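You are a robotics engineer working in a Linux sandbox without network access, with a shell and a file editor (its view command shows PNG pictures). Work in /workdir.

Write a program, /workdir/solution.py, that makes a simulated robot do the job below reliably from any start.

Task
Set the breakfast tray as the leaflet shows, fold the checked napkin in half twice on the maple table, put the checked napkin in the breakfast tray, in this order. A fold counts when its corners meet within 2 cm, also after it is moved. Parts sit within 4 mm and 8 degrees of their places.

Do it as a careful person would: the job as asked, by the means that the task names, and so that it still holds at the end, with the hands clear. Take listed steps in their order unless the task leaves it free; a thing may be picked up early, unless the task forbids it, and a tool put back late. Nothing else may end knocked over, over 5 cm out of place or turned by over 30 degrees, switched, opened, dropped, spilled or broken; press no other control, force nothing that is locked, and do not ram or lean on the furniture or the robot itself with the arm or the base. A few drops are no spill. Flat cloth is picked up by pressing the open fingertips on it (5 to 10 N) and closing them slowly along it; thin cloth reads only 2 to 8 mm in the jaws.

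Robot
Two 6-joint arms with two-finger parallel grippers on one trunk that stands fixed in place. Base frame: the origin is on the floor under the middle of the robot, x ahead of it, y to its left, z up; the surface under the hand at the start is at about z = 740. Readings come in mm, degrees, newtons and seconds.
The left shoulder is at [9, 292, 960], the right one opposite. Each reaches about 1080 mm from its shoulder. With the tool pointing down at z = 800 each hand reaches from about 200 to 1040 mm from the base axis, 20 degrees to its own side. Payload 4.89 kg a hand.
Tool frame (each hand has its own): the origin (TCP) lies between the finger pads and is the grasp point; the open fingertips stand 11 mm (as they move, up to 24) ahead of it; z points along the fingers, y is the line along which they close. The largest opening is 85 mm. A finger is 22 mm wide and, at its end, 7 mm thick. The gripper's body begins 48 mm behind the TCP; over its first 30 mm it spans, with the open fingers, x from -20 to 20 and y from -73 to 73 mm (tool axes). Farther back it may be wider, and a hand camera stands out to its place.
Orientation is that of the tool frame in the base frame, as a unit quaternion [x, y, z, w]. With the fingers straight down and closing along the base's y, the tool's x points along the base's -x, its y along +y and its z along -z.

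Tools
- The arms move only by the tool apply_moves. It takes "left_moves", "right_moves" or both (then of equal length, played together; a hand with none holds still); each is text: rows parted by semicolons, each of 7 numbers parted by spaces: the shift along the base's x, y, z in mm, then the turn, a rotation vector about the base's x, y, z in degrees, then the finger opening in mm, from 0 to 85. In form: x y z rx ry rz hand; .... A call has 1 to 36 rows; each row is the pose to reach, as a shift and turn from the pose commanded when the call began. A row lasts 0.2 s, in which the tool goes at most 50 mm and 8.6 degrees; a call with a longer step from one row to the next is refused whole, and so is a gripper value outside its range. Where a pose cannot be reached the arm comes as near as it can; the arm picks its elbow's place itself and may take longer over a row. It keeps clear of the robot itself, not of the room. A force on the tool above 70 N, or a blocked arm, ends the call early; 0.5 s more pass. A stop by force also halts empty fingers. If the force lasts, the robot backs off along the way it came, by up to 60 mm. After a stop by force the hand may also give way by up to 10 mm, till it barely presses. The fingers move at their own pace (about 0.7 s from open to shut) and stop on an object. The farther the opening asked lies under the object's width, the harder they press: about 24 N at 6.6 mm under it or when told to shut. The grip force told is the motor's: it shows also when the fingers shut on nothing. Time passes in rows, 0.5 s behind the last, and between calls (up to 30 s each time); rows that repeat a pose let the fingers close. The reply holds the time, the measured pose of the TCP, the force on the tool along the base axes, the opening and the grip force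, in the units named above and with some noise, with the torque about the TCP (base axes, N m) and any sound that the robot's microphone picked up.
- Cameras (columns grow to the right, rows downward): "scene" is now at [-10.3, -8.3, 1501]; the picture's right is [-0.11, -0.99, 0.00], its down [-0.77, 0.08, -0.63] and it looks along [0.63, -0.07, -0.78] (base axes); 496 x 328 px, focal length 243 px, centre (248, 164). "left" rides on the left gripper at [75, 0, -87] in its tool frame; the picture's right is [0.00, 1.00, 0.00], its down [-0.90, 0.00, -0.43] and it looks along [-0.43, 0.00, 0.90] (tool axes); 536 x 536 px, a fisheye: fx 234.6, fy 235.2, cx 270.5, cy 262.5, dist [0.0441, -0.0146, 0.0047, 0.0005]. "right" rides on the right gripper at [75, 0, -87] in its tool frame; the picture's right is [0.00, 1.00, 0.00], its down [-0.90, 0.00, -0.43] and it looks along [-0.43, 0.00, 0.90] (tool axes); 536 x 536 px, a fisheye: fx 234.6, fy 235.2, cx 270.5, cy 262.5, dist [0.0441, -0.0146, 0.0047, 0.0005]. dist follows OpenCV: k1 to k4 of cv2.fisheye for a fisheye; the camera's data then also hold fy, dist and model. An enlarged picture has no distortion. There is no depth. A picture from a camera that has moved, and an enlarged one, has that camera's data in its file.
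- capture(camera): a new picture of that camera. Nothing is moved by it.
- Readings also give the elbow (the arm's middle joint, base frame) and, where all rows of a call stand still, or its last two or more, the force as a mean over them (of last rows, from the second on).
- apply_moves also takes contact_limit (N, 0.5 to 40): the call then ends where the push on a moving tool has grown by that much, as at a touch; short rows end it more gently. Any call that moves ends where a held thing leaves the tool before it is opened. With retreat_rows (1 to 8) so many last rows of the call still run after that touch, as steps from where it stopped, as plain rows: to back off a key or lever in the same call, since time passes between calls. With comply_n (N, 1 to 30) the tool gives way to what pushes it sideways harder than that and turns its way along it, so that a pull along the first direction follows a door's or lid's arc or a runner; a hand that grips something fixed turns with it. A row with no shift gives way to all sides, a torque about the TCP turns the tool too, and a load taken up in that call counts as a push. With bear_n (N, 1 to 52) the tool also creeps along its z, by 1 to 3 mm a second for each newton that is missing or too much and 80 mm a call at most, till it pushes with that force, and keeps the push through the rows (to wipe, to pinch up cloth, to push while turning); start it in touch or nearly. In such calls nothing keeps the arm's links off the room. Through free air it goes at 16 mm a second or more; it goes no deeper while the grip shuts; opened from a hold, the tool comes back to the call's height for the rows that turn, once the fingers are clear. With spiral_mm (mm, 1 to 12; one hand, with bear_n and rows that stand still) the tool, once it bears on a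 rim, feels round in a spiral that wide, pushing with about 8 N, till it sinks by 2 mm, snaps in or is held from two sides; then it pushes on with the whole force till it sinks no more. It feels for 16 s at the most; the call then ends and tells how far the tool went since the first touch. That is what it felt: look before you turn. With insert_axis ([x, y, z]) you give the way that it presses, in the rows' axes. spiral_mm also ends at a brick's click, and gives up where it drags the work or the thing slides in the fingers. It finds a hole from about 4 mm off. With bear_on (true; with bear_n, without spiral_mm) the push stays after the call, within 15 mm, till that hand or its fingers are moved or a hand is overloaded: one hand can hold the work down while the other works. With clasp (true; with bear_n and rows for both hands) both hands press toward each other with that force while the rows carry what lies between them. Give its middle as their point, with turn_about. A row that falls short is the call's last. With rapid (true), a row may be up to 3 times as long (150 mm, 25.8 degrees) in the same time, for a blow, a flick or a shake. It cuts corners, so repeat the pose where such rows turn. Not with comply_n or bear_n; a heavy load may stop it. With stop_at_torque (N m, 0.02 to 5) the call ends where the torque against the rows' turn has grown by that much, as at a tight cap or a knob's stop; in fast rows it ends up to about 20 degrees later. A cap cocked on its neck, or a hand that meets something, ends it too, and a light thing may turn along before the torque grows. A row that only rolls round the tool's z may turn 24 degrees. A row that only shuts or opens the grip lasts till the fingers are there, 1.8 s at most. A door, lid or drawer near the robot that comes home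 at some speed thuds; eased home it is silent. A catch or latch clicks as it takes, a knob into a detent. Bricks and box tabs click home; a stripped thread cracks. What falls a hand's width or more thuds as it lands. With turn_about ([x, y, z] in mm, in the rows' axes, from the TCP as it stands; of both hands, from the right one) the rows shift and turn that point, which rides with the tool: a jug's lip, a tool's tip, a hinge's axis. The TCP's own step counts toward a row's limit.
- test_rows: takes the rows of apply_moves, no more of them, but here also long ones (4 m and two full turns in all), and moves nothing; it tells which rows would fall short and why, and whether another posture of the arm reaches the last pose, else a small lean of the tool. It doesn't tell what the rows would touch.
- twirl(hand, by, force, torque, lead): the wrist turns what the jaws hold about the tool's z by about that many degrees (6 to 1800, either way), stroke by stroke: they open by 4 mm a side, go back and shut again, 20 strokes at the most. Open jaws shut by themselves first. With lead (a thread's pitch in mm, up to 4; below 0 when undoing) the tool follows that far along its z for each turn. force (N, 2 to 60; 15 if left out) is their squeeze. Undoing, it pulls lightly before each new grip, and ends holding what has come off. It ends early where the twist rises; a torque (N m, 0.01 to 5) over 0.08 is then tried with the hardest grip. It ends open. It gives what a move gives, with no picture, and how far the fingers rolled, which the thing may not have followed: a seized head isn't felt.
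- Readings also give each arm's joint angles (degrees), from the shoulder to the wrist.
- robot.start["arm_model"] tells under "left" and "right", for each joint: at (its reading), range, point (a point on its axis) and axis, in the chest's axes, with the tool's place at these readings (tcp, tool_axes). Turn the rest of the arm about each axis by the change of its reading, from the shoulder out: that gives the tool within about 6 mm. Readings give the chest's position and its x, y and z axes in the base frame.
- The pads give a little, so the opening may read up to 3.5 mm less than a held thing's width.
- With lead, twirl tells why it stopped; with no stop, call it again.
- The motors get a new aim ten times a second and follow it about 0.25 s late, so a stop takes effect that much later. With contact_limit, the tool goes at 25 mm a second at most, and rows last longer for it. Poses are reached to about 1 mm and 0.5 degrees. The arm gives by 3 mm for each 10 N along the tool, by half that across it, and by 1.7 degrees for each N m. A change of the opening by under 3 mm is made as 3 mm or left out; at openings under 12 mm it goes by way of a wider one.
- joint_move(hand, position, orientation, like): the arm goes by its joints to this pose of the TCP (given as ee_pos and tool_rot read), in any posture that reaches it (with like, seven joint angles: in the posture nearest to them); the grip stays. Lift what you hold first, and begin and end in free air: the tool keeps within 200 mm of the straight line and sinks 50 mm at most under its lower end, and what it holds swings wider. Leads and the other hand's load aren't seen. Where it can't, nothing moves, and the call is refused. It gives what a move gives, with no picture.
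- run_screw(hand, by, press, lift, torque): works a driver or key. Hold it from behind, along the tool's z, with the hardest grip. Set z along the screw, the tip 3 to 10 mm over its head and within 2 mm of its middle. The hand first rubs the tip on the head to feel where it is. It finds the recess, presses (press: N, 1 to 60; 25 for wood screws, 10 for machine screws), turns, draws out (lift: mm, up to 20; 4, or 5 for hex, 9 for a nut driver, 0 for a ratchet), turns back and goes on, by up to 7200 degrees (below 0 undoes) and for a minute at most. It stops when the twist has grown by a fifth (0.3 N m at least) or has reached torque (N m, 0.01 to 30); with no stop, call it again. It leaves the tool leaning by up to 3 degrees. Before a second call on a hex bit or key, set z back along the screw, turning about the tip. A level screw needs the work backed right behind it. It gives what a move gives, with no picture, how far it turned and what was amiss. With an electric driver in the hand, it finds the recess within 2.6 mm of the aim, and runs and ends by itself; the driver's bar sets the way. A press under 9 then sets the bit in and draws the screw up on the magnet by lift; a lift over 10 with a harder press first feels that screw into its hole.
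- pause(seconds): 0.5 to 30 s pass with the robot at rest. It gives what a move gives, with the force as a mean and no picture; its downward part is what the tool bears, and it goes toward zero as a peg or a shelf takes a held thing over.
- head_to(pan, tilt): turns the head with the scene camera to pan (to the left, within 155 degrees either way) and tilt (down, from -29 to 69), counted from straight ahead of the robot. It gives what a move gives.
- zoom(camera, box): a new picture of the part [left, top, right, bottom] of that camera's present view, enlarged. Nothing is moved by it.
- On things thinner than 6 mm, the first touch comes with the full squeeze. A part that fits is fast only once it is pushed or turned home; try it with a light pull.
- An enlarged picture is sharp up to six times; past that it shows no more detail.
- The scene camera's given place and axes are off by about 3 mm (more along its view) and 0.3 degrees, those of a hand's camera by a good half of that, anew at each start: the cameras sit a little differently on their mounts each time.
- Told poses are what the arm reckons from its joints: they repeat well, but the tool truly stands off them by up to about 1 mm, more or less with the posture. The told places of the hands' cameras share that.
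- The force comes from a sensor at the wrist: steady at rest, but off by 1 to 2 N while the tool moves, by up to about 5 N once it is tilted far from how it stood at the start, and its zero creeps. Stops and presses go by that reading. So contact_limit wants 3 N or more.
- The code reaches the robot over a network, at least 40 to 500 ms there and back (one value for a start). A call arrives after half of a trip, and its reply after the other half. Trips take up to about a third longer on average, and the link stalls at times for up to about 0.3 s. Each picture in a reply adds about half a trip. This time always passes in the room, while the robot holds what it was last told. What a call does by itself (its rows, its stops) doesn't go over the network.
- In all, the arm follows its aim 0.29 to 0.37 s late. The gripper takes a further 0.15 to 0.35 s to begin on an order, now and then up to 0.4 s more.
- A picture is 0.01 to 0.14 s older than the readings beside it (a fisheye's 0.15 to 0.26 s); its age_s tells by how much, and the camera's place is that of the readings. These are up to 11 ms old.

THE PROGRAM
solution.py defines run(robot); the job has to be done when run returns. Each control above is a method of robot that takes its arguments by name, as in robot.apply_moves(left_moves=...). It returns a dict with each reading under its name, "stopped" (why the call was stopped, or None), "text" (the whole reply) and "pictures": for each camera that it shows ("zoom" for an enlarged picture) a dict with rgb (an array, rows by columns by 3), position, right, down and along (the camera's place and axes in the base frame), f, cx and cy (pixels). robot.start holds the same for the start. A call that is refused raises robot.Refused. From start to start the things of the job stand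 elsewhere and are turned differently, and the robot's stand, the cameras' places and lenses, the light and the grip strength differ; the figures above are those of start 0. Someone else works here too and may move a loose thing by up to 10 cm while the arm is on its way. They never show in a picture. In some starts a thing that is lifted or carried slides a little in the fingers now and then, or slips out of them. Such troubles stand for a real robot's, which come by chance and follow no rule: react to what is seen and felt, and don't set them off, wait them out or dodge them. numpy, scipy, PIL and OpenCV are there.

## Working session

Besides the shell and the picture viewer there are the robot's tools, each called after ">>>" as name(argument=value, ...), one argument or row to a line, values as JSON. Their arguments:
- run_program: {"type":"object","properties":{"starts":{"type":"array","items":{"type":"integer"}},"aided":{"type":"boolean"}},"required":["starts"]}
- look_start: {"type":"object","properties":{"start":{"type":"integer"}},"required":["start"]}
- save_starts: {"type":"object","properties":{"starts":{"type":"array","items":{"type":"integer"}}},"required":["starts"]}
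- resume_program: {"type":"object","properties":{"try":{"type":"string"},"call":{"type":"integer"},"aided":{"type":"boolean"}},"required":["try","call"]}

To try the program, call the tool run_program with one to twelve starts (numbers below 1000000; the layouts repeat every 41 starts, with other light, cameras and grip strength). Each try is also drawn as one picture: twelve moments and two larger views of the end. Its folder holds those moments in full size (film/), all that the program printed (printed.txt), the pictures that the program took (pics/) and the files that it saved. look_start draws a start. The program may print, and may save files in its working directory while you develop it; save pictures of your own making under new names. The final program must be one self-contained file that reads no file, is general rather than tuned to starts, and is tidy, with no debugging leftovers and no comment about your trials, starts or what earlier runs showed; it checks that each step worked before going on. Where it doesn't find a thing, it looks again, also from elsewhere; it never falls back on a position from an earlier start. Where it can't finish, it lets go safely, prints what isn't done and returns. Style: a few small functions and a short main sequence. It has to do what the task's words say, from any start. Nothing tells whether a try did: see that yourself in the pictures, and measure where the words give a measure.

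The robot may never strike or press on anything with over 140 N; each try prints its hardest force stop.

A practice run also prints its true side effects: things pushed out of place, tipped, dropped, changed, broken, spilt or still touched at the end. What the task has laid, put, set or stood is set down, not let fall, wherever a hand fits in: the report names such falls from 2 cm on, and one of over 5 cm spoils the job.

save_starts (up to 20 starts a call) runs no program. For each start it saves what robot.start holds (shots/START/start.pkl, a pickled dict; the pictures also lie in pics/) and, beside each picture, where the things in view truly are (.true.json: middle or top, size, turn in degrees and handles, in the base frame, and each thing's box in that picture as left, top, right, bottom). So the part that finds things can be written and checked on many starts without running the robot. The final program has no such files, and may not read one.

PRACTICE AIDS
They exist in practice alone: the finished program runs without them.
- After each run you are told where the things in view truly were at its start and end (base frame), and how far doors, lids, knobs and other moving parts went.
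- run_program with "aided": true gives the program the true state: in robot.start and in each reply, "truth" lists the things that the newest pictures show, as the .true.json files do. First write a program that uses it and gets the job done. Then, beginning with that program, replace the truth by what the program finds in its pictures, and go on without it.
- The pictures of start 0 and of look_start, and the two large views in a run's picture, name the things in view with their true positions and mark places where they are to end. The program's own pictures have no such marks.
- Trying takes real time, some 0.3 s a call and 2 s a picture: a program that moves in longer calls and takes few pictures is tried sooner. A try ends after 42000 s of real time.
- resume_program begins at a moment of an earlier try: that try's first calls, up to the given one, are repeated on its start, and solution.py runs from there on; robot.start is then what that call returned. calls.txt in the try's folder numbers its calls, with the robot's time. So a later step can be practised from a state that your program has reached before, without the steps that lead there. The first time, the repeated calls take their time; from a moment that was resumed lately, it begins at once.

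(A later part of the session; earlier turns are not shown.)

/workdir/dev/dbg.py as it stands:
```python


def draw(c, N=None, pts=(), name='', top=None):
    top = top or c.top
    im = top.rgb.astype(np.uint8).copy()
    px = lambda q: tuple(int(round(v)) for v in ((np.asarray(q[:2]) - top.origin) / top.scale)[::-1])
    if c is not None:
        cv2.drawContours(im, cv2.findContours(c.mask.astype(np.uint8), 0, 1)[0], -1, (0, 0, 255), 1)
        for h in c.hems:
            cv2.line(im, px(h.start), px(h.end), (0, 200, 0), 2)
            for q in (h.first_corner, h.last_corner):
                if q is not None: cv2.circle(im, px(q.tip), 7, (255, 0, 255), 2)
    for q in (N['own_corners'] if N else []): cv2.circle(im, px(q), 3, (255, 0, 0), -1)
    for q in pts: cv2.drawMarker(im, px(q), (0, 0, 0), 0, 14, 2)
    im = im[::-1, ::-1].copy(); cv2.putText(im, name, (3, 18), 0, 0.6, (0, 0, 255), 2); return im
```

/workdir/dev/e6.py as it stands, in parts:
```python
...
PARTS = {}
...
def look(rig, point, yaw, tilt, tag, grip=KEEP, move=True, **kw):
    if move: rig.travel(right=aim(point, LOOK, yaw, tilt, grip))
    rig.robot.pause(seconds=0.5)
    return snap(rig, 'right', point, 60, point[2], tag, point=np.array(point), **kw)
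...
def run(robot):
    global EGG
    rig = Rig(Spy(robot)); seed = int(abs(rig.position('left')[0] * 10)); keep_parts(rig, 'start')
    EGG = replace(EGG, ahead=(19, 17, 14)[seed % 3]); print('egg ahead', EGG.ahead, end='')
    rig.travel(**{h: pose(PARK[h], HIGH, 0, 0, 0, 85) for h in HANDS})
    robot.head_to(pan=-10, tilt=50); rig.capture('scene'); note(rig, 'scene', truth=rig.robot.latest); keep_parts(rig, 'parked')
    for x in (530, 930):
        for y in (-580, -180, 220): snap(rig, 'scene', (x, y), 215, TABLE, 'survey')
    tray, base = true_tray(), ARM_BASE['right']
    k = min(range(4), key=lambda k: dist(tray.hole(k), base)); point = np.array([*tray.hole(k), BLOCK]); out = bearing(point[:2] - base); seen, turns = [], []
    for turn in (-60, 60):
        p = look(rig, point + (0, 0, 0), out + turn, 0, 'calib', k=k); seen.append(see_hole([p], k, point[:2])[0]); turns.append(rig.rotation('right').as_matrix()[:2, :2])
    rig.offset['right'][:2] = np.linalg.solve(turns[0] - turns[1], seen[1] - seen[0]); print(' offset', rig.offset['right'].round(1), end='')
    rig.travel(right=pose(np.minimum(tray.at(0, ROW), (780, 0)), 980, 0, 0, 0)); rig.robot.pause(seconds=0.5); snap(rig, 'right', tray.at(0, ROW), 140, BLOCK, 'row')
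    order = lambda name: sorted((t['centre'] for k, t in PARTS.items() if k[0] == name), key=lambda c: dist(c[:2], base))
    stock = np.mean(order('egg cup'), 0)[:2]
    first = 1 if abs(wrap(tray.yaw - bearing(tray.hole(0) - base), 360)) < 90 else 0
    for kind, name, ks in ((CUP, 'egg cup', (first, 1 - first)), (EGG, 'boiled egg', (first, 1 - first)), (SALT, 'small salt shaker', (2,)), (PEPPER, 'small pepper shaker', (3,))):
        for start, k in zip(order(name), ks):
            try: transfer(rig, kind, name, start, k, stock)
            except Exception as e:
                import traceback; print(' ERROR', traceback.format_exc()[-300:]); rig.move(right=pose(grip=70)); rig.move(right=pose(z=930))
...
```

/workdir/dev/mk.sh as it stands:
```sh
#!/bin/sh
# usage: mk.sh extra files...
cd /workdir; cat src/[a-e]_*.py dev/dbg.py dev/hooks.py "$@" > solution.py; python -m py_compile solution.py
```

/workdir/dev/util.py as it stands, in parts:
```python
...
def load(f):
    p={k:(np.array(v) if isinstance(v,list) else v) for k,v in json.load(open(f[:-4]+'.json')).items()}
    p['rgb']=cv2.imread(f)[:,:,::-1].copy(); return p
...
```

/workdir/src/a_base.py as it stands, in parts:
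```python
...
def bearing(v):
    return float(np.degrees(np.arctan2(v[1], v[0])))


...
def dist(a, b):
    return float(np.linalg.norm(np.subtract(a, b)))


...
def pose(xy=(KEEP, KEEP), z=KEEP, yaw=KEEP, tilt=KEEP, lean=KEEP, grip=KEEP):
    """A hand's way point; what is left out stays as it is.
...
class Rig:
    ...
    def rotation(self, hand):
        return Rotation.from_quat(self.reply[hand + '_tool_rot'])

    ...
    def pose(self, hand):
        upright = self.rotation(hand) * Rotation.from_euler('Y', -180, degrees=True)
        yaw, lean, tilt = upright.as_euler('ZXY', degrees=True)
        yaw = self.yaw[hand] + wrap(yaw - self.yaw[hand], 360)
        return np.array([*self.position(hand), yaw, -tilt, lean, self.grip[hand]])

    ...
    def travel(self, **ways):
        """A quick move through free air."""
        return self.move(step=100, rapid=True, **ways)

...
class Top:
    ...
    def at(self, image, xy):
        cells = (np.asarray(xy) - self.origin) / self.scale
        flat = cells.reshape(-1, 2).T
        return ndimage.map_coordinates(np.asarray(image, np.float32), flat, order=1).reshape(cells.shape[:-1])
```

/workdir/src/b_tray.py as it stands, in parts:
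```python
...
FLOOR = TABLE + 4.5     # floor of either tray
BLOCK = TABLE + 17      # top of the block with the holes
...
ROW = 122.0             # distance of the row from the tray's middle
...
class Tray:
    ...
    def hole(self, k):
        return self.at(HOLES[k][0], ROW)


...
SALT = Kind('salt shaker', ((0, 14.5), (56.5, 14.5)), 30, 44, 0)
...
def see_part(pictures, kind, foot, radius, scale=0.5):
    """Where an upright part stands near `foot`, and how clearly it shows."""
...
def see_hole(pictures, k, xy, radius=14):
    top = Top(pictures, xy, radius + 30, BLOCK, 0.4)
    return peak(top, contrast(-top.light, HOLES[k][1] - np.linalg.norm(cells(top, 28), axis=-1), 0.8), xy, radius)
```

```bash
cd /workdir; python dev/fake.py 3 | cut -c1-150 | grep -E "UNREACH" | head -10; python - <<'E'
import json,numpy as np
for s in range(40):
    T=json.load(open(f'/workdir/shots/{s}/pics/000_scene.true.json'))['things']
    t=[t for t in T if t['name']=='breakfast tray' and 'centre' in t][0]; tb=[t for t in T if t['name']=='maple table'][0]['top']
    e=[round(np.hypot(t['centre'][0]-60,t['centre'][1]+420)) for t in T if t['name']=='boiled egg']
    print(s,tb[:2],t['centre'][:2],t['yaw'],e,end=' | ' if s%2==0 else '\n')
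E
```

```text
egg ahead 14UNREACHABLE right [ 975. -472.  907.] False [-12.  69.  16.  86.  90.  52.]
UNREACHABLE right [ 975. -472.  907.] False [-12.  69.  16.  86.  90.  52.]
UNREACHABLE right [ 975. -472.  907.] False [-12.  73.   8.  81.  90.  34.]
UNREACHABLE right [ 975. -472.  907.] False [-12.  69.  17.  86.  90.  17.]
UNREACHABLE right [ 975. -472.  907.] False [-12.  72.  10.  82.  90.   0.]
UNREACHABLE right [ 975. -472.  907.] False [-12.  83. -14.  70.  90. -17.]
UNREACHABLE right [ 975. -472.  907.] False [-12.  80.  -7.  73.  90. -34.]
UNREACHABLE right [ 975. -472.  907.] False [-12.  74.   6.  80.  90. -51.]
UNREACHABLE right [ 975. -472.  907.] False [-12.  70.  14.  84.  90. -68.]
UNREACHABLE right [ 975. -472.  907.] False [-12.  70.  14.  84.  90. -68.]
0 [722.0, -90.0] [704.0, -436.0] -14.0 [954, 912] | 1 [722.0, 10.0] [684.0, -299.0] -56.0 [1009, 962]
2 [722.0, -40.0] [817.0, -522.0] 79.0 [978, 932] | 3 [722.0, -40.0] [852.0, -486.0] -94.0 [993, 948]
4 [722.0, -90.0] [866.0, -555.0] 88.0 [958, 912] | 5 [722.0, 10.0] [678.0, -298.0] -112.0 [1014, 962]
6 [722.0, 10.0] [862.0, -451.0] 80.0 [1022, 971] | 7 [772.0, -190.0] [754.0, -591.0] 154.0 [950, 914]
8 [722.0, -190.0] [665.0, -620.0] 82.0 [896, 856] | 9 [722.0, -90.0] [733.0, -459.0] -94.0 [964, 919]
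10 [722.0, 10.0] [690.0, -314.0] -119.0 [1011, 958] | 11 [772.0, -190.0] [806.0, -638.0] 89.0 [931, 892]
12 [722.0, -140.0] [727.0, -546.0] -22.0 [918, 875] | 13 [772.0, -140.0] [687.0, -573.0] -94.0 [969, 926]
14 [722.0, -140.0] [724.0, -459.0] -90.0 [925, 887] | 15 [772.0, -190.0] [759.0, -534.0] -34.0 [940, 907]
16 [722.0, -90.0] [717.0, -450.0] -6.0 [949, 899] | 17 [722.0, -90.0] [723.0, -439.0] 28.0 [957, 916]
18 [722.0, -90.0] [680.0, -494.0] -30.0 [941, 900] | 19 [722.0, -90.0] [694.0, -445.0] -141.0 [956, 920]
20 [772.0, -140.0] [710.0, -597.0] -74.0 [975, 937] | 21 [722.0, -90.0] [691.0, -414.0] -95.0 [961, 917]
22 [722.0, -90.0] [704.0, -456.0] -29.0 [961, 917] | 23 [772.0, -140.0] [794.0, -478.0] 90.0 [960, 925]
24 [722.0, -90.0] [690.0, -399.0] -98.0 [960, 912] | 25 [722.0, -140.0] [569.0, -589.0] -107.0 [927, 885]
26 [722.0, -40.0] [693.0, -428.0] -97.0 [971, 930] | 27 [722.0, -90.0] [690.0, -444.0] -55.0 [951, 902]
28 [772.0, -90.0] [773.0, -475.0] 33.0 [990, 949] | 29 [722.0, -140.0] [868.0, -621.0] 74.0 [923, 881]
30 [772.0, -90.0] [742.0, -442.0] -176.0 [1010, 970] | 31 [722.0, -90.0] [694.0, -433.0] -147.0 [959, 916]
32 [722.0, -90.0] [720.0, -450.0] -95.0 [960, 916] | 33 [722.0, -140.0] [713.0, -462.0] -97.0 [934, 893]
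34 [722.0, -90.0] [802.0, -563.0] 82.0 [961, 917] | 35 [722.0, -140.0] [701.0, -580.0] -105.0 [933, 890]
36 [772.0, -90.0] [772.0, -433.0] 167.0 [987, 948] | 37 [722.0, -140.0] [745.0, -538.0] -13.0 [928, 888]
38 [722.0, -40.0] [856.0, -512.0] 100.0 [980, 931] | 39 [722.0, -90.0] [707.0, -451.0] -74.0 [959, 915]
```

```bash
cd /workdir; python - <<'E'
s=open('/workdir/dev/e6.py').read()
old=s[s.index("    k = min(range(4), key=lambda k: dist(tray.hole(k), base))"):s.index("    rig.travel(right=pose(np.minimum(tray.at(0, ROW)")]
new='''    k = min(range(4), key=lambda k: dist(tray.hole(k), base)); salt = np.array([*PARTS[('small salt shaker', 0)]['centre'][:2], FLOOR])
    for what, point in (('hole', np.array([*tray.hole(k), BLOCK])), ('salt', salt + (0, 0, 44))):
        if dist(point[:2], base) > 880: continue
        out = bearing(point[:2] - base); seen, turns = [], []; rig.offset['right'][:] = 0
        for turn in (-60, 60):
            p = look(rig, point, out + turn, 0, 'calib', k=k, what=what); turns.append(rig.rotation('right').as_matrix()[:2, :2])
            seen.append(see_hole([p], k, point[:2])[0] if what == 'hole' else see_part([p], SALT, salt, 20)[0])
        b = np.linalg.solve(turns[0] - turns[1], seen[1] - seen[0]); print(' offset', what, b.round(1), end='')
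    if np.linalg.norm(b) < 7: rig.offset['right'][:2] = b
'''
s=s.replace(old,new); open('/workdir/dev/e6.py','w').write(s)
E
sh dev/mk.sh dev/e6.py; python dev/fake.py 3 | cut -c1-100 | head -3
```

```text
egg ahead 14 offset salt [0. 0.]
egg cu t=11 tilt 12 see [13.  -5.7] 0.00 w 45.8 0.0 held [-237.  553. -116.] 0 45.8 | hole [1.3 5.5]
egg cu t=27 tilt 11 see [-8.3 -2.5] 0.00 w 45.8 0.0 held [-234.  618. -117.] 0 45.8 | hole [-5.7  2.
```

>>> run_program(
  starts=[1,3,6,30,25,7,17,28,38,12,19,23],
  aided=true,
)

```text
start 1: the program ran to its end; ended at 238 s after 177 calls; force stops 0; side effects: none; picture: runs/009_start1/film.png
truly, at the start (base frame, mm): breakfast tray middle [684.0, -299.0, 751.0], turned -56.0 degrees; egg cup middle [718.0, 228.0, 766.0], turned -88.0 degrees; boiled egg middle [828.0, 234.0, 772.0], turned -88.0 degrees; egg cup middle [722.0, 148.0, 766.0], turned -88.0 degrees; boiled egg middle [832.0, 154.0, 772.0], turned -88.0 degrees; small salt shaker middle [637.0, 144.0, 772.0], turned -88.0 degrees; small pepper shaker middle [633.0, 224.0, 772.0], turned -88.0 degrees; checked napkin middle [735.0, -46.0, 763.0], its own corners [[808.0, 9.0, 760.0], [773.0, -103.0, 742.0], [769.0, -98.0, 754.0], [650.0, 22.0, 741.0]], 22% lying open; maple table top [722.0, 10.0, 740.0], turned -90.0 degrees; breakfast tray top [652.0, -321.0, 745.0], turned -56.0 degrees; grey side tray middle [738.0, 228.0, 749.0], turned -88.0 degrees; teal t-shirt middle [706.0, 549.0, 777.0], its own corners (two of the hem, then the upper outer ends) [[623.0, 540.0, 746.0], [693.0, 554.0, 745.0], [752.0, 452.0, 745.0], [647.0, 624.0, 745.0]], the middle of its top edge [794.0, 524.0, 746.0], 20% lying open; small white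 wash tub middle [707.0, 535.0, 782.0], turned -90.0 degrees
truly, at the end (base frame, mm): breakfast tray middle [683.0, -299.0, 751.0], turned -56.0 degrees; egg cup middle [734.0, -157.0, 767.0], turned -146.0 degrees; boiled egg middle [736.0, -155.0, 797.0], turned -144.0 degrees; egg cup middle [771.0, -213.0, 767.0], turned -144.0 degrees; boiled egg middle [770.0, -211.0, 797.0], turned -134.0 degrees; small salt shaker middle [805.0, -263.0, 773.0], turned -142.0 degrees; small pepper shaker middle [836.0, -310.0, 773.0], turned -151.0 degrees; checked napkin middle [735.0, -46.0, 763.0], its own corners [[808.0, 9.0, 760.0], [773.0, -103.0, 742.0], [769.0, -98.0, 754.0], [650.0, 22.0, 741.0]], 22% lying open; maple table top [722.0, 10.0, 740.0], turned -90.0 degrees; breakfast tray top [651.0, -321.0, 745.0], turned -56.0 degrees; teal t-shirt middle [706.0, 549.0, 777.0], its own corners (two of the hem, then the upper outer ends) [[623.0, 540.0, 746.0], [693.0, 554.0, 745.0], [752.0, 452.0, 745.0], [647.0, 624.0, 745.0]], the middle of its top edge [794.0, 524.0, 746.0], 20% lying open; small white wash tub middle [707.0, 535.0, 782.0], turned -90.0 degrees
le [-2.7  1.7] 0.65 high 0.9 True [0. 0. 2.]
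   MOVED ('egg cup', 1) [771.0, -213.0, 767.0] -> [734.0, -157.0, 767.0] tilt 0 at seated t=177.8
   MOVED ('boiled egg', 1) [770.0, -211.0, 797.0] -> [736.0, -155.0, 797.0] tilt 11 at seated t=177.8
   MOVED ('egg cup', 1) [734.0, -157.0, 767.0] -> [771.0, -213.0, 767.0] tilt 0 at seated t=177.8
   MOVED ('boiled egg', 1) [736.0, -155.0, 797.0] -> [770.0, -211.0, 797.0] tilt 11 at seated t=177.8 seated 774.0 0
   MOVED ('egg cup', 1) [771.0, -213.0, 767.0] -> [734.0, -157.0, 767.0] tilt 0 at result t=181.7
   MOVED ('boiled egg', 1) [770.0, -211.0, 797.0] -> [736.0, -155.0, 797.0] tilt 11 at result t=181.7
   MOVED ('egg cup', 1) [734.0, -157.0, 767.0] -> [771.0, -213.0, 767.0] tilt 0 at result t=181.7
   MOVED ('boiled egg', 1) [736.0, -155.0, 797.0] -> [770.0, -211.0, 797.0] tilt 11 at result t=181.7 | result [ 1.00e-01 -3.00e-01  7.73e+02] 0
   MOVED ('egg cup', 1) [771.0, -213.0, 767.0] -> [734.0, -157.0, 767.0] tilt 0 at done t=186.6
   MOVED ('boiled egg', 1) [770.0, -211.0, 797.0] -> [736.0, -155.0, 797.0] tilt 11 at done t=186.6
   MOVED ('egg cup', 1) [734.0, -157.0, 767.0] -> [771.0, -213.0, 767.0] tilt 0 at done t=186.6
   MOVED ('boiled egg', 1) [736.0, -155.0, 797.0] -> [770.0, -211.0, 797.0] tilt 11 at done t=186.6
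   MOVED ('egg cup', 1) [771.0, -213.0, 767.0] -> [734.0, -157.0, 767.0] tilt 0 at done_scene t=190.0
   MOVED ('boiled egg', 1) [770.0, -211.0, 797.0] -> [736.0, -155.0, 797.0] tilt 11 at done_scene t=190.0
   MOVED ('egg cup', 1) [734.0, -157.0, 767.0] -> [771.0, -213.0, 767.0] tilt 0 at done_scene t=190.0
   MOVED ('boiled egg', 1) [736.0, -155.0, 797.0] -> [770.0, -211.0, 797.0] tilt 11 at done_scene t=190.0
t 190.0 real 819
90 left hand would fall short: row 2 (row 2: the arm would meet the other arm; short by 30.0 mm and 0.0 degrees; another posture of the arm reaches the last pose)
right hand would fall short: row 2 (row 2: the arm would meet the other arm; short by 29.0 mm and 0.0 degrees; another posture of the arm reaches the last pose) 
-90 left hand would fall short: row 2 (row 2: the arm would meet the other arm; short by 45.0 mm and 0.0 degrees; another posture of the arm reaches the last pose)
right hand would fall short: row 2 (row 2: the arm would meet the other arm; short by 29.0 mm and 0.0 degrees; another posture of the arm reaches the last pose) 
1 v 0 3.0 0.0 7.1 | 1 v 1 4.8 0.0 7.7 | 1 v 2 2.5 24.8 1.2 | 1 v 3 3.0 0.0 6.3 | 1 v 4 3.0 0.0 7.0 | 1 v 5 1.6 0.0 5.9 |

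start 3: the program ran to its end; ended at 289 s after 172 calls; force stops 0; side effects: none; picture: runs/009_start3/film.png
truly, at the start (base frame, mm): breakfast tray middle [852.0, -486.0, 751.0], turned -94.0 degrees; egg cup middle [714.0, 206.0, 766.0], turned -87.0 degrees; boiled egg middle [824.0, 214.0, 772.0], turned -87.0 degrees; egg cup middle [719.0, 126.0, 766.0], turned -87.0 degrees; boiled egg middle [829.0, 134.0, 772.0], turned -87.0 degrees; small salt shaker middle [634.0, 121.0, 772.0], turned -87.0 degrees; small pepper shaker middle [629.0, 201.0, 772.0], turned -87.0 degrees; checked napkin middle [672.0, -176.0, 761.0], its own corners [[764.0, -171.0, 743.0], [698.0, -241.0, 741.0], [706.0, -264.0, 748.0], [556.0, -110.0, 741.0]], 25% lying open; maple table top [722.0, -40.0, 740.0], turned -90.0 degrees; breakfast tray top [813.0, -483.0, 745.0], turned -94.0 degrees; grey side tray middle [734.0, 207.0, 749.0], turned -87.0 degrees
truly, at the end (base frame, mm): breakfast tray middle [853.0, -487.0, 751.0], turned -94.0 degrees; egg cup middle [975.0, -473.0, 767.0], turned -90.0 degrees; boiled egg middle [973.0, -471.0, 797.0], turned -94.0 degrees; egg cup middle [980.0, -406.0, 767.0], turned -86.0 degrees; boiled egg middle [977.0, -408.0, 797.0], turned -80.0 degrees; small salt shaker middle [970.0, -532.0, 773.0], turned -180.0 degrees; small pepper shaker middle [967.0, -590.0, 773.0], turned -178.0 degrees; checked napkin middle [672.0, -176.0, 761.0], its own corners [[764.0, -171.0, 743.0], [698.0, -241.0, 741.0], [706.0, -264.0, 748.0], [556.0, -110.0, 741.0]], 25% lying open; maple table top [722.0, -40.0, 740.0], turned -90.0 degrees; breakfast tray top [814.0, -484.0, 745.0], turned -94.0 degrees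; grey side tray middle [734.0, 208.0, 749.0], turned -87.0 degrees
truly, parts that move: trash can lid turns from 0 (shut) to 94 (open) degrees: -0 at the start, -0 to -0 on the way, -0 at the end
 [-1.5  4.5] 0.64 high 12.5 True [-0.  0.  2.] SPIRAL stopped in row 2 (right hand): it sank and bears again, or is held from two sides; the commanded pose is now the measured one [-0.7  1.8  1.4]
   MOVED ('egg cup', 1) [979.0, -406.0, 767.0] -> [975.0, -473.0, 767.0] tilt 0 at seated t=215.8
   MOVED ('boiled egg', 1) [977.0, -407.0, 797.0] -> [973.0, -471.0, 797.0] tilt 9 at seated t=215.8
   MOVED ('egg cup', 1) [975.0, -473.0, 767.0] -> [980.0, -406.0, 767.0] tilt 0 at seated t=215.8
   MOVED ('boiled egg', 1) [973.0, -471.0, 797.0] -> [977.0, -408.0, 797.0] tilt 11 at seated t=215.8 seated 773.0 0
   MOVED ('egg cup', 1) [980.0, -406.0, 767.0] -> [975.0, -473.0, 767.0] tilt 0 at result t=219.7
   MOVED ('boiled egg', 1) [977.0, -408.0, 797.0] -> [973.0, -471.0, 797.0] tilt 9 at result t=219.7
   MOVED ('egg cup', 1) [975.0, -473.0, 767.0] -> [980.0, -406.0, 767.0] tilt 0 at result t=219.7
   MOVED ('boiled egg', 1) [973.0, -471.0, 797.0] -> [977.0, -408.0, 797.0] tilt 11 at result t=219.7 | result [1.00e-01 1.60e+00 7.73e+02] 0
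   MOVED ('egg cup', 1) [980.0, -406.0, 767.0] -> [975.0, -473.0, 767.0] tilt 0 at done t=227.0
   MOVED ('boiled egg', 1) [977.0, -408.0, 797.0] -> [973.0, -471.0, 797.0] tilt 9 at done t=227.0
   MOVED ('egg cup', 1) [975.0, -473.0, 767.0] -> [980.0, -406.0, 767.0] tilt 0 at done t=227.0
   MOVED ('boiled egg', 1) [973.0, -471.0, 797.0] -> [977.0, -408.0, 797.0] tilt 11 at done t=227.0
   MOVED ('egg cup', 1) [980.0, -406.0, 767.0] -> [975.0, -473.0, 767.0] tilt 0 at done_scene t=231.3
   MOVED ('boiled egg', 1) [977.0, -408.0, 797.0] -> [973.0, -471.0, 797.0] tilt 9 at done_scene t=231.3
   MOVED ('egg cup', 1) [975.0, -473.0, 767.0] -> [980.0, -406.0, 767.0] tilt 0 at done_scene t=231.3
   MOVED ('boiled egg', 1) [973.0, -471.0, 797.0] -> [977.0, -408.0, 797.0] tilt 11 at done_scene t=231.3
t 231.3 real 955
90 right hand would fall short: row 1, 2, 3 (row 1: joint 6 at its end (1 is at the shoulder); short by 39.0 mm and 14.0 degrees; another posture of the arm reaches the last pose) 
-90 left hand would fall short: row 2 (row 2: the arm would meet the other arm; short by 29.0 mm and 0.0 degrees; another posture of the arm reaches the last pose)
right hand would fall short: row 2 (row 2: the arm would meet the other arm; short by 29.0 mm and 0.0 degrees; another posture of the arm reaches the last pose) 
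2 v 0 3.2 0.0 6.5 | 2 v 1 6.5 0.0 6.5 | 2 v 2 6.5 0.0 6.4 | 2 v 3 3.2 0.0 6.5 | 2 v 4 3.2 0.0 7.0 | 2 v 5 2.1 0.0 9.1 |

start 6: the program ran to its end; ended at 255 s after 177 calls; force stops 0; side effects: none; picture: runs/009_start6/film.png
truly, at the start (base frame, mm): breakfast tray middle [862.0, -451.0, 751.0], turned 80.0 degrees; egg cup middle [734.0, 235.0, 766.0], turned -91.0 degrees; boiled egg middle [844.0, 235.0, 772.0], turned -91.0 degrees; egg cup middle [733.0, 155.0, 766.0], turned -91.0 degrees; boiled egg middle [843.0, 155.0, 772.0], turned -91.0 degrees; small salt shaker middle [648.0, 156.0, 772.0], turned -91.0 degrees; small pepper shaker middle [649.0, 236.0, 772.0], turned -91.0 degrees; checked napkin middle [700.0, -134.0, 762.0], its own corners [[771.0, -73.0, 741.0], [723.0, -185.0, 741.0], [722.0, -200.0, 765.0], [624.0, -43.0, 741.0]], 24% lying open; maple table top [722.0, 10.0, 740.0], turned -90.0 degrees; breakfast tray top [900.0, -458.0, 745.0], turned 80.0 degrees; grey side tray middle [754.0, 235.0, 749.0], turned -91.0 degrees
truly, at the end (base frame, mm): breakfast tray middle [862.0, -451.0, 751.0], turned 80.0 degrees; egg cup middle [727.0, -516.0, 767.0], turned -101.0 degrees; boiled egg middle [725.0, -518.0, 795.0], turned -87.0 degrees; egg cup middle [739.0, -452.0, 767.0], turned -97.0 degrees; boiled egg middle [738.0, -454.0, 797.0], turned -93.0 degrees; small salt shaker middle [749.0, -392.0, 773.0], turned -100.0 degrees; small pepper shaker middle [760.0, -337.0, 773.0], turned -104.0 degrees; checked napkin middle [700.0, -134.0, 762.0], its own corners [[771.0, -73.0, 741.0], [723.0, -185.0, 741.0], [722.0, -200.0, 765.0], [624.0, -43.0, 741.0]], 24% lying open; maple table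 top [722.0, 10.0, 740.0], turned -90.0 degrees; breakfast tray top [900.0, -458.0, 745.0], turned 80.0 degrees; teal t-shirt middle [706.0, 549.0, 777.0], its own corners (two of the hem, then the upper outer ends) [[623.0, 540.0, 746.0], [693.0, 554.0, 745.0], [752.0, 452.0, 745.0], [647.0, 624.0, 745.0]], the middle of its top edge [794.0, 524.0, 746.0], 20% lying open; small white wash tub middle [707.0, 535.0, 782.0], turned -90.0 degrees
truly, parts that move: trash can lid turns from 0 (shut) to 94 (open) degrees: -0 at the start, -0 to -0 on the way, -0 at the end
 -454.0, 797.0] tilt 7 at held t=185.8 held [ 1. -0. -0.] 1 30.0 | hole [ 0.1 -2.1] 0.69 high 0.9 True [0. 1. 2.]
   MOVED ('egg cup', 1) [739.0, -452.0, 767.0] -> [727.0, -516.0, 767.0] tilt 0 at seated t=191.4
   MOVED ('boiled egg', 1) [738.0, -454.0, 797.0] -> [725.0, -518.0, 795.0] tilt 36 at seated t=191.4
   MOVED ('egg cup', 1) [727.0, -516.0, 767.0] -> [739.0, -452.0, 767.0] tilt 0 at seated t=191.4
   MOVED ('boiled egg', 1) [725.0, -518.0, 795.0] -> [738.0, -454.0, 797.0] tilt 7 at seated t=191.4 seated 774.0 0
   MOVED ('egg cup', 1) [739.0, -452.0, 767.0] -> [727.0, -516.0, 767.0] tilt 0 at result t=195.0
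   MOVED ('boiled egg', 1) [738.0, -454.0, 797.0] -> [725.0, -518.0, 795.0] tilt 36 at result t=195.0
   MOVED ('egg cup', 1) [727.0, -516.0, 767.0] -> [739.0, -452.0, 767.0] tilt 0 at result t=195.0
   MOVED ('boiled egg', 1) [725.0, -518.0, 795.0] -> [738.0, -454.0, 797.0] tilt 7 at result t=195.0 | result [  1.1  -0.9 773. ] 0
   MOVED ('egg cup', 1) [739.0, -452.0, 767.0] -> [727.0, -516.0, 767.0] tilt 0 at done t=200.2
   MOVED ('boiled egg', 1) [738.0, -454.0, 797.0] -> [725.0, -518.0, 795.0] tilt 36 at done t=200.2
   MOVED ('egg cup', 1) [727.0, -516.0, 767.0] -> [739.0, -452.0, 767.0] tilt 0 at done t=200.2
   MOVED ('boiled egg', 1) [725.0, -518.0, 795.0] -> [738.0, -454.0, 797.0] tilt 7 at done t=200.2
   MOVED ('egg cup', 1) [739.0, -452.0, 767.0] -> [727.0, -516.0, 767.0] tilt 0 at done_scene t=203.8
   MOVED ('boiled egg', 1) [738.0, -454.0, 797.0] -> [725.0, -518.0, 795.0] tilt 36 at done_scene t=203.8
   MOVED ('egg cup', 1) [727.0, -516.0, 767.0] -> [739.0, -452.0, 767.0] tilt 0 at done_scene t=203.8
   MOVED ('boiled egg', 1) [725.0, -518.0, 795.0] -> [738.0, -454.0, 797.0] tilt 7 at done_scene t=203.8
t 203.8 real 848
90 right hand would fall short: row 1, 2, 3 (row 1: joint 6 at its end (1 is at the shoulder); short by 53.0 mm and 18.0 degrees; another posture of the arm reaches the last pose) ['right hand would fall short']
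-90 left hand would fall short: row 2 (row 2: the arm would meet the other arm; short by 46.0 mm and 0.0 degrees; another posture of the arm reaches the last pose)
right hand would fall short: row 2 (row 2: the arm would meet the other arm; short by 29.0 mm and 0.0 degrees; another posture of the arm reaches the last pose) ['left hand would fall short', 'right hand would fall short']
1 v 0 3.1 0.0 7.3 | 1 v 1 4.9 0.0 8.2 | 1 v 2 3.9 0.0 6.6 | 1 v 3 3.7 0.0 5.4 | 1 v 4 3.1 0.0 6.3 | 1 v 5 1.9 0.0 6.2 |

start 30: the program ran to its end; ended at 246 s after 177 calls; force stops 0; side effects: none; picture: runs/009_start30/film.png
truly, at the start (base frame, mm): breakfast tray middle [742.0, -442.0, 751.0], turned -176.0 degrees; egg cup middle [778.0, 151.0, 766.0], turned -87.0 degrees; boiled egg middle [888.0, 158.0, 772.0], turned -87.0 degrees; egg cup middle [782.0, 71.0, 766.0], turned -87.0 degrees; boiled egg middle [892.0, 78.0, 772.0], turned -87.0 degrees; small salt shaker middle [697.0, 67.0, 772.0], turned -87.0 degrees; small pepper shaker middle [693.0, 147.0, 772.0], turned -87.0 degrees; checked napkin middle [828.0, -183.0, 760.0], its own corners [[898.0, -134.0, 760.0], [850.0, -238.0, 741.0], [878.0, -249.0, 741.0], [725.0, -143.0, 741.0]], 22% lying open; maple table top [772.0, -90.0, 740.0], turned -90.0 degrees; breakfast tray top [739.0, -403.0, 745.0], turned -176.0 degrees; grey side tray middle [798.0, 152.0, 749.0], turned -87.0 degrees
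truly, at the end (base frame, mm): breakfast tray middle [742.0, -442.0, 751.0], turned -176.0 degrees; egg cup middle [774.0, -561.0, 767.0], turned -136.0 degrees; boiled egg middle [777.0, -560.0, 797.0], turned -128.0 degrees; egg cup middle [841.0, -556.0, 767.0], turned -136.0 degrees; boiled egg middle [839.0, -554.0, 797.0], turned -119.0 degrees; small salt shaker middle [714.0, -565.0, 773.0], turned -137.0 degrees; small pepper shaker middle [658.0, -570.0, 773.0], turned -143.0 degrees; checked napkin middle [828.0, -183.0, 760.0], its own corners [[898.0, -134.0, 760.0], [850.0, -238.0, 741.0], [878.0, -249.0, 741.0], [725.0, -143.0, 741.0]], 22% lying open; maple table top [772.0, -90.0, 740.0], turned -90.0 degrees; breakfast tray top [739.0, -403.0, 745.0], turned -176.0 degrees
truly, parts that move: trash can lid turns from 0 (shut) to 94 (open) degrees: -0 at the start, -0 to -0 on the way, -0 at the end
54.0, 797.0] tilt 10 at held t=178.0 held [ 1. -0. -1.] 0 29.6 | hole [3.9 0.7] 0.72 high 1.2 True [-0.  1.  2.]
   MOVED ('egg cup', 1) [841.0, -556.0, 767.0] -> [774.0, -561.0, 767.0] tilt 0 at seated t=183.3
   MOVED ('boiled egg', 1) [839.0, -554.0, 797.0] -> [777.0, -560.0, 797.0] tilt 8 at seated t=183.3
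   MOVED ('egg cup', 1) [774.0, -561.0, 767.0] -> [841.0, -556.0, 767.0] tilt 0 at seated t=183.3
   MOVED ('boiled egg', 1) [777.0, -560.0, 797.0] -> [839.0, -554.0, 797.0] tilt 10 at seated t=183.3 seated 773.0 0
   MOVED ('egg cup', 1) [841.0, -556.0, 767.0] -> [774.0, -561.0, 767.0] tilt 0 at result t=186.5
   MOVED ('boiled egg', 1) [839.0, -554.0, 797.0] -> [777.0, -560.0, 797.0] tilt 8 at result t=186.5
   MOVED ('egg cup', 1) [774.0, -561.0, 767.0] -> [841.0, -556.0, 767.0] tilt 0 at result t=186.5
   MOVED ('boiled egg', 1) [777.0, -560.0, 797.0] -> [839.0, -554.0, 797.0] tilt 10 at result t=186.5 | result [ 7.00e-01 -2.00e-01  7.73e+02] 0
   MOVED ('egg cup', 1) [841.0, -556.0, 767.0] -> [774.0, -561.0, 767.0] tilt 0 at done t=192.6
   MOVED ('boiled egg', 1) [839.0, -554.0, 797.0] -> [777.0, -560.0, 797.0] tilt 8 at done t=192.6
   MOVED ('egg cup', 1) [774.0, -561.0, 767.0] -> [841.0, -556.0, 767.0] tilt 0 at done t=192.6
   MOVED ('boiled egg', 1) [777.0, -560.0, 797.0] -> [839.0, -554.0, 797.0] tilt 10 at done t=192.6
   MOVED ('egg cup', 1) [841.0, -556.0, 767.0] -> [774.0, -561.0, 767.0] tilt 0 at done_scene t=195.7
   MOVED ('boiled egg', 1) [839.0, -554.0, 797.0] -> [777.0, -560.0, 797.0] tilt 8 at done_scene t=195.7
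   MOVED ('egg cup', 1) [774.0, -561.0, 767.0] -> [841.0, -556.0, 767.0] tilt 0 at done_scene t=195.7
   MOVED ('boiled egg', 1) [777.0, -560.0, 797.0] -> [839.0, -554.0, 797.0] tilt 10 at done_scene t=195.7
t 195.7 real 862
90 right hand would fall short: row 1 (row 1: the arm would meet the other arm; short by 8.0 mm and 3.0 degrees; another posture of the arm reaches the last pose) ['right hand would fall short']
-90 left hand would fall short: row 2, 3 (row 2: the arm would meet the other arm; short by 37.0 mm and 0.0 degrees; another posture of the arm reaches the last pose)
right hand would fall short: row 2, 3 (row 2: the arm would meet the other arm; short by 28.0 mm and 0.0 degrees; another posture of the arm reaches the last pose) ['left hand would fall short', 'right hand would fall short']
1 v 0 3.0 0.0 7.2 | 1 v 1 6.1 0.0 8.2 | 1 v 2 5.8 0.0 5.8 | 1 v 3 2.9 0.0 6.6 | 1 v 4 3.0 0.0 7.6 | 1 v 5 1.5 0.0 5.6 |

start 25: the program ran to its end; ended at 214 s after 170 calls; force stops 0; side effects: none; picture: runs/009_start25/film.png
truly, at the start (base frame, mm): breakfast tray middle [569.0, -589.0, 751.0], turned -107.0 degrees; egg cup middle [728.0, 84.0, 766.0], turned -90.0 degrees; boiled egg middle [838.0, 84.0, 772.0], turned -90.0 degrees; egg cup middle [727.0, 4.0, 766.0], turned -90.0 degrees; boiled egg middle [837.0, 4.0, 772.0], turned -90.0 degrees; small salt shaker middle [642.0, 4.0, 772.0], turned -90.0 degrees; small pepper shaker middle [643.0, 84.0, 772.0], turned -90.0 degrees; checked napkin middle [733.0, -218.0, 760.0], its own corners [[800.0, -180.0, 741.0], [757.0, -273.0, 741.0], [783.0, -277.0, 742.0], [636.0, -211.0, 741.0]], 21% lying open; maple table top [722.0, -140.0, 740.0], turned -90.0 degrees; breakfast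 tray top [532.0, -578.0, 745.0], turned -107.0 degrees; teal t-shirt middle [705.0, 400.0, 777.0], its own corners (two of the hem, then the upper outer ends) [[623.0, 390.0, 746.0], [693.0, 404.0, 745.0], [752.0, 302.0, 745.0], [647.0, 474.0, 745.0]], the middle of its top edge [794.0, 374.0, 746.0], 20% lying open; small white wash tub middle [707.0, 385.0, 782.0], turned -90.0 degrees
truly, at the end (base frame, mm): breakfast tray middle [569.0, -589.0, 751.0], turned -107.0 degrees; egg cup middle [699.0, 163.0, 766.0], turned -92.0 degrees; boiled egg middle [430.0, -600.0, 765.0], turned -98.0 degrees; egg cup middle [712.0, -536.0, 773.0], turned -80.0 degrees; boiled egg middle [717.0, -511.0, 785.0], turned -27.0 degrees; small salt shaker middle [673.0, -661.0, 773.0], turned 173.0 degrees; small pepper shaker middle [657.0, -714.0, 773.0], turned 173.0 degrees; checked napkin middle [733.0, -218.0, 760.0], its own corners [[800.0, -180.0, 741.0], [757.0, -273.0, 741.0], [783.0, -277.0, 742.0], [636.0, -211.0, 741.0]], 21% lying open; maple table top [722.0, -140.0, 740.0], turned -90.0 degrees; breakfast tray top [531.0, -578.0, 745.0], turned -107.0 degrees; grey side tray middle [747.0, 84.0, 749.0], turned -90.0 degrees
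truly, parts that move: trash can lid turns from 0 (shut) to 94 (open) degrees: -0 at the start, -0 to -0 on the way, -0 at the end
iled egg', 1) [430.0, -600.0, 765.0] -> [717.0, -511.0, 785.0] tilt 85 at part t=135.0
pepper t=135 tilt 0 see [-0.2  0.7] 0.22 w 30.0 27.5
   MOVED ('boiled egg', 1) [717.0, -511.0, 785.0] -> [430.0, -600.0, 765.0] tilt 86 at gripped t=141.7
   MOVED ('boiled egg', 1) [430.0, -600.0, 765.0] -> [717.0, -511.0, 785.0] tilt 85 at gripped t=141.7
   MOVED ('boiled egg', 1) [717.0, -511.0, 785.0] -> [430.0, -600.0, 765.0] tilt 86 at hole t=148.0
   MOVED ('boiled egg', 1) [430.0, -600.0, 765.0] -> [717.0, -511.0, 785.0] tilt 85 at hole t=148.0
   MOVED ('boiled egg', 1) [717.0, -511.0, 785.0] -> [430.0, -600.0, 765.0] tilt 86 at held t=148.0
   MOVED ('boiled egg', 1) [430.0, -600.0, 765.0] -> [717.0, -511.0, 785.0] tilt 85 at held t=148.0 held [-1.  0. -3.] 0 29.5 | hole [-0.1  3.9] 0.74 high 3.0 True [-0.  1.  1.]
   MOVED ('boiled egg', 1) [717.0, -511.0, 785.0] -> [430.0, -600.0, 765.0] tilt 86 at seated t=152.6
   MOVED ('boiled egg', 1) [430.0, -600.0, 765.0] -> [717.0, -511.0, 785.0] tilt 85 at seated t=152.6 seated 774.0 0
   MOVED ('boiled egg', 1) [717.0, -511.0, 785.0] -> [430.0, -600.0, 765.0] tilt 86 at result t=156.6
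   MOVED ('boiled egg', 1) [430.0, -600.0, 765.0] -> [717.0, -511.0, 785.0] tilt 85 at result t=156.6 | result [-1.00e-01 -1.00e-01  7.73e+02] 0
   MOVED ('boiled egg', 1) [717.0, -511.0, 785.0] -> [430.0, -600.0, 765.0] tilt 86 at done t=160.8
   MOVED ('boiled egg', 1) [430.0, -600.0, 765.0] -> [717.0, -511.0, 785.0] tilt 85 at done t=160.8
   MOVED ('boiled egg', 1) [717.0, -511.0, 785.0] -> [430.0, -600.0, 765.0] tilt 86 at done_scene t=163.3
   MOVED ('boiled egg', 1) [430.0, -600.0, 765.0] -> [717.0, -511.0, 785.0] tilt 85 at done_scene t=163.3
t 163.3 real 716
90 left hand would fall short: row 2 (row 2: the arm would meet the other arm; short by 29.0 mm and 0.0 degrees; another posture of the arm reaches the last pose)
right hand would fall short: row 1, 2 (row 1: joint 6 at its end (1 is at the shoulder); short by 4.0 mm and 2.0 degrees; another posture of the arm reaches the last pose 
-90 left hand would fall short: row 2 (row 2: the arm would meet the other arm; short by 11.0 mm and 0.0 degrees; another posture of the arm reaches the last pose)
right hand would fall short: row 2 (row 2: the arm would meet the other arm; short by 11.0 mm and 0.0 degrees; another posture of the arm reaches the last pose) 
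2 v 0 3.4 0.0 7.3 | 2 v 1 5.0 0.0 7.0 | 2 v 2 9.8 0.0 6.6 | 2 v 3 2.8 0.0 4.4 | 2 v 4 2.8 0.0 7.1 | 2 v 5 1.8 0.0 9.1 |

start 7: the program ran to its end; ended at 235 s after 177 calls; force stops 1, the hardest at 70 N; side effects: none; picture: runs/009_start7/film.png
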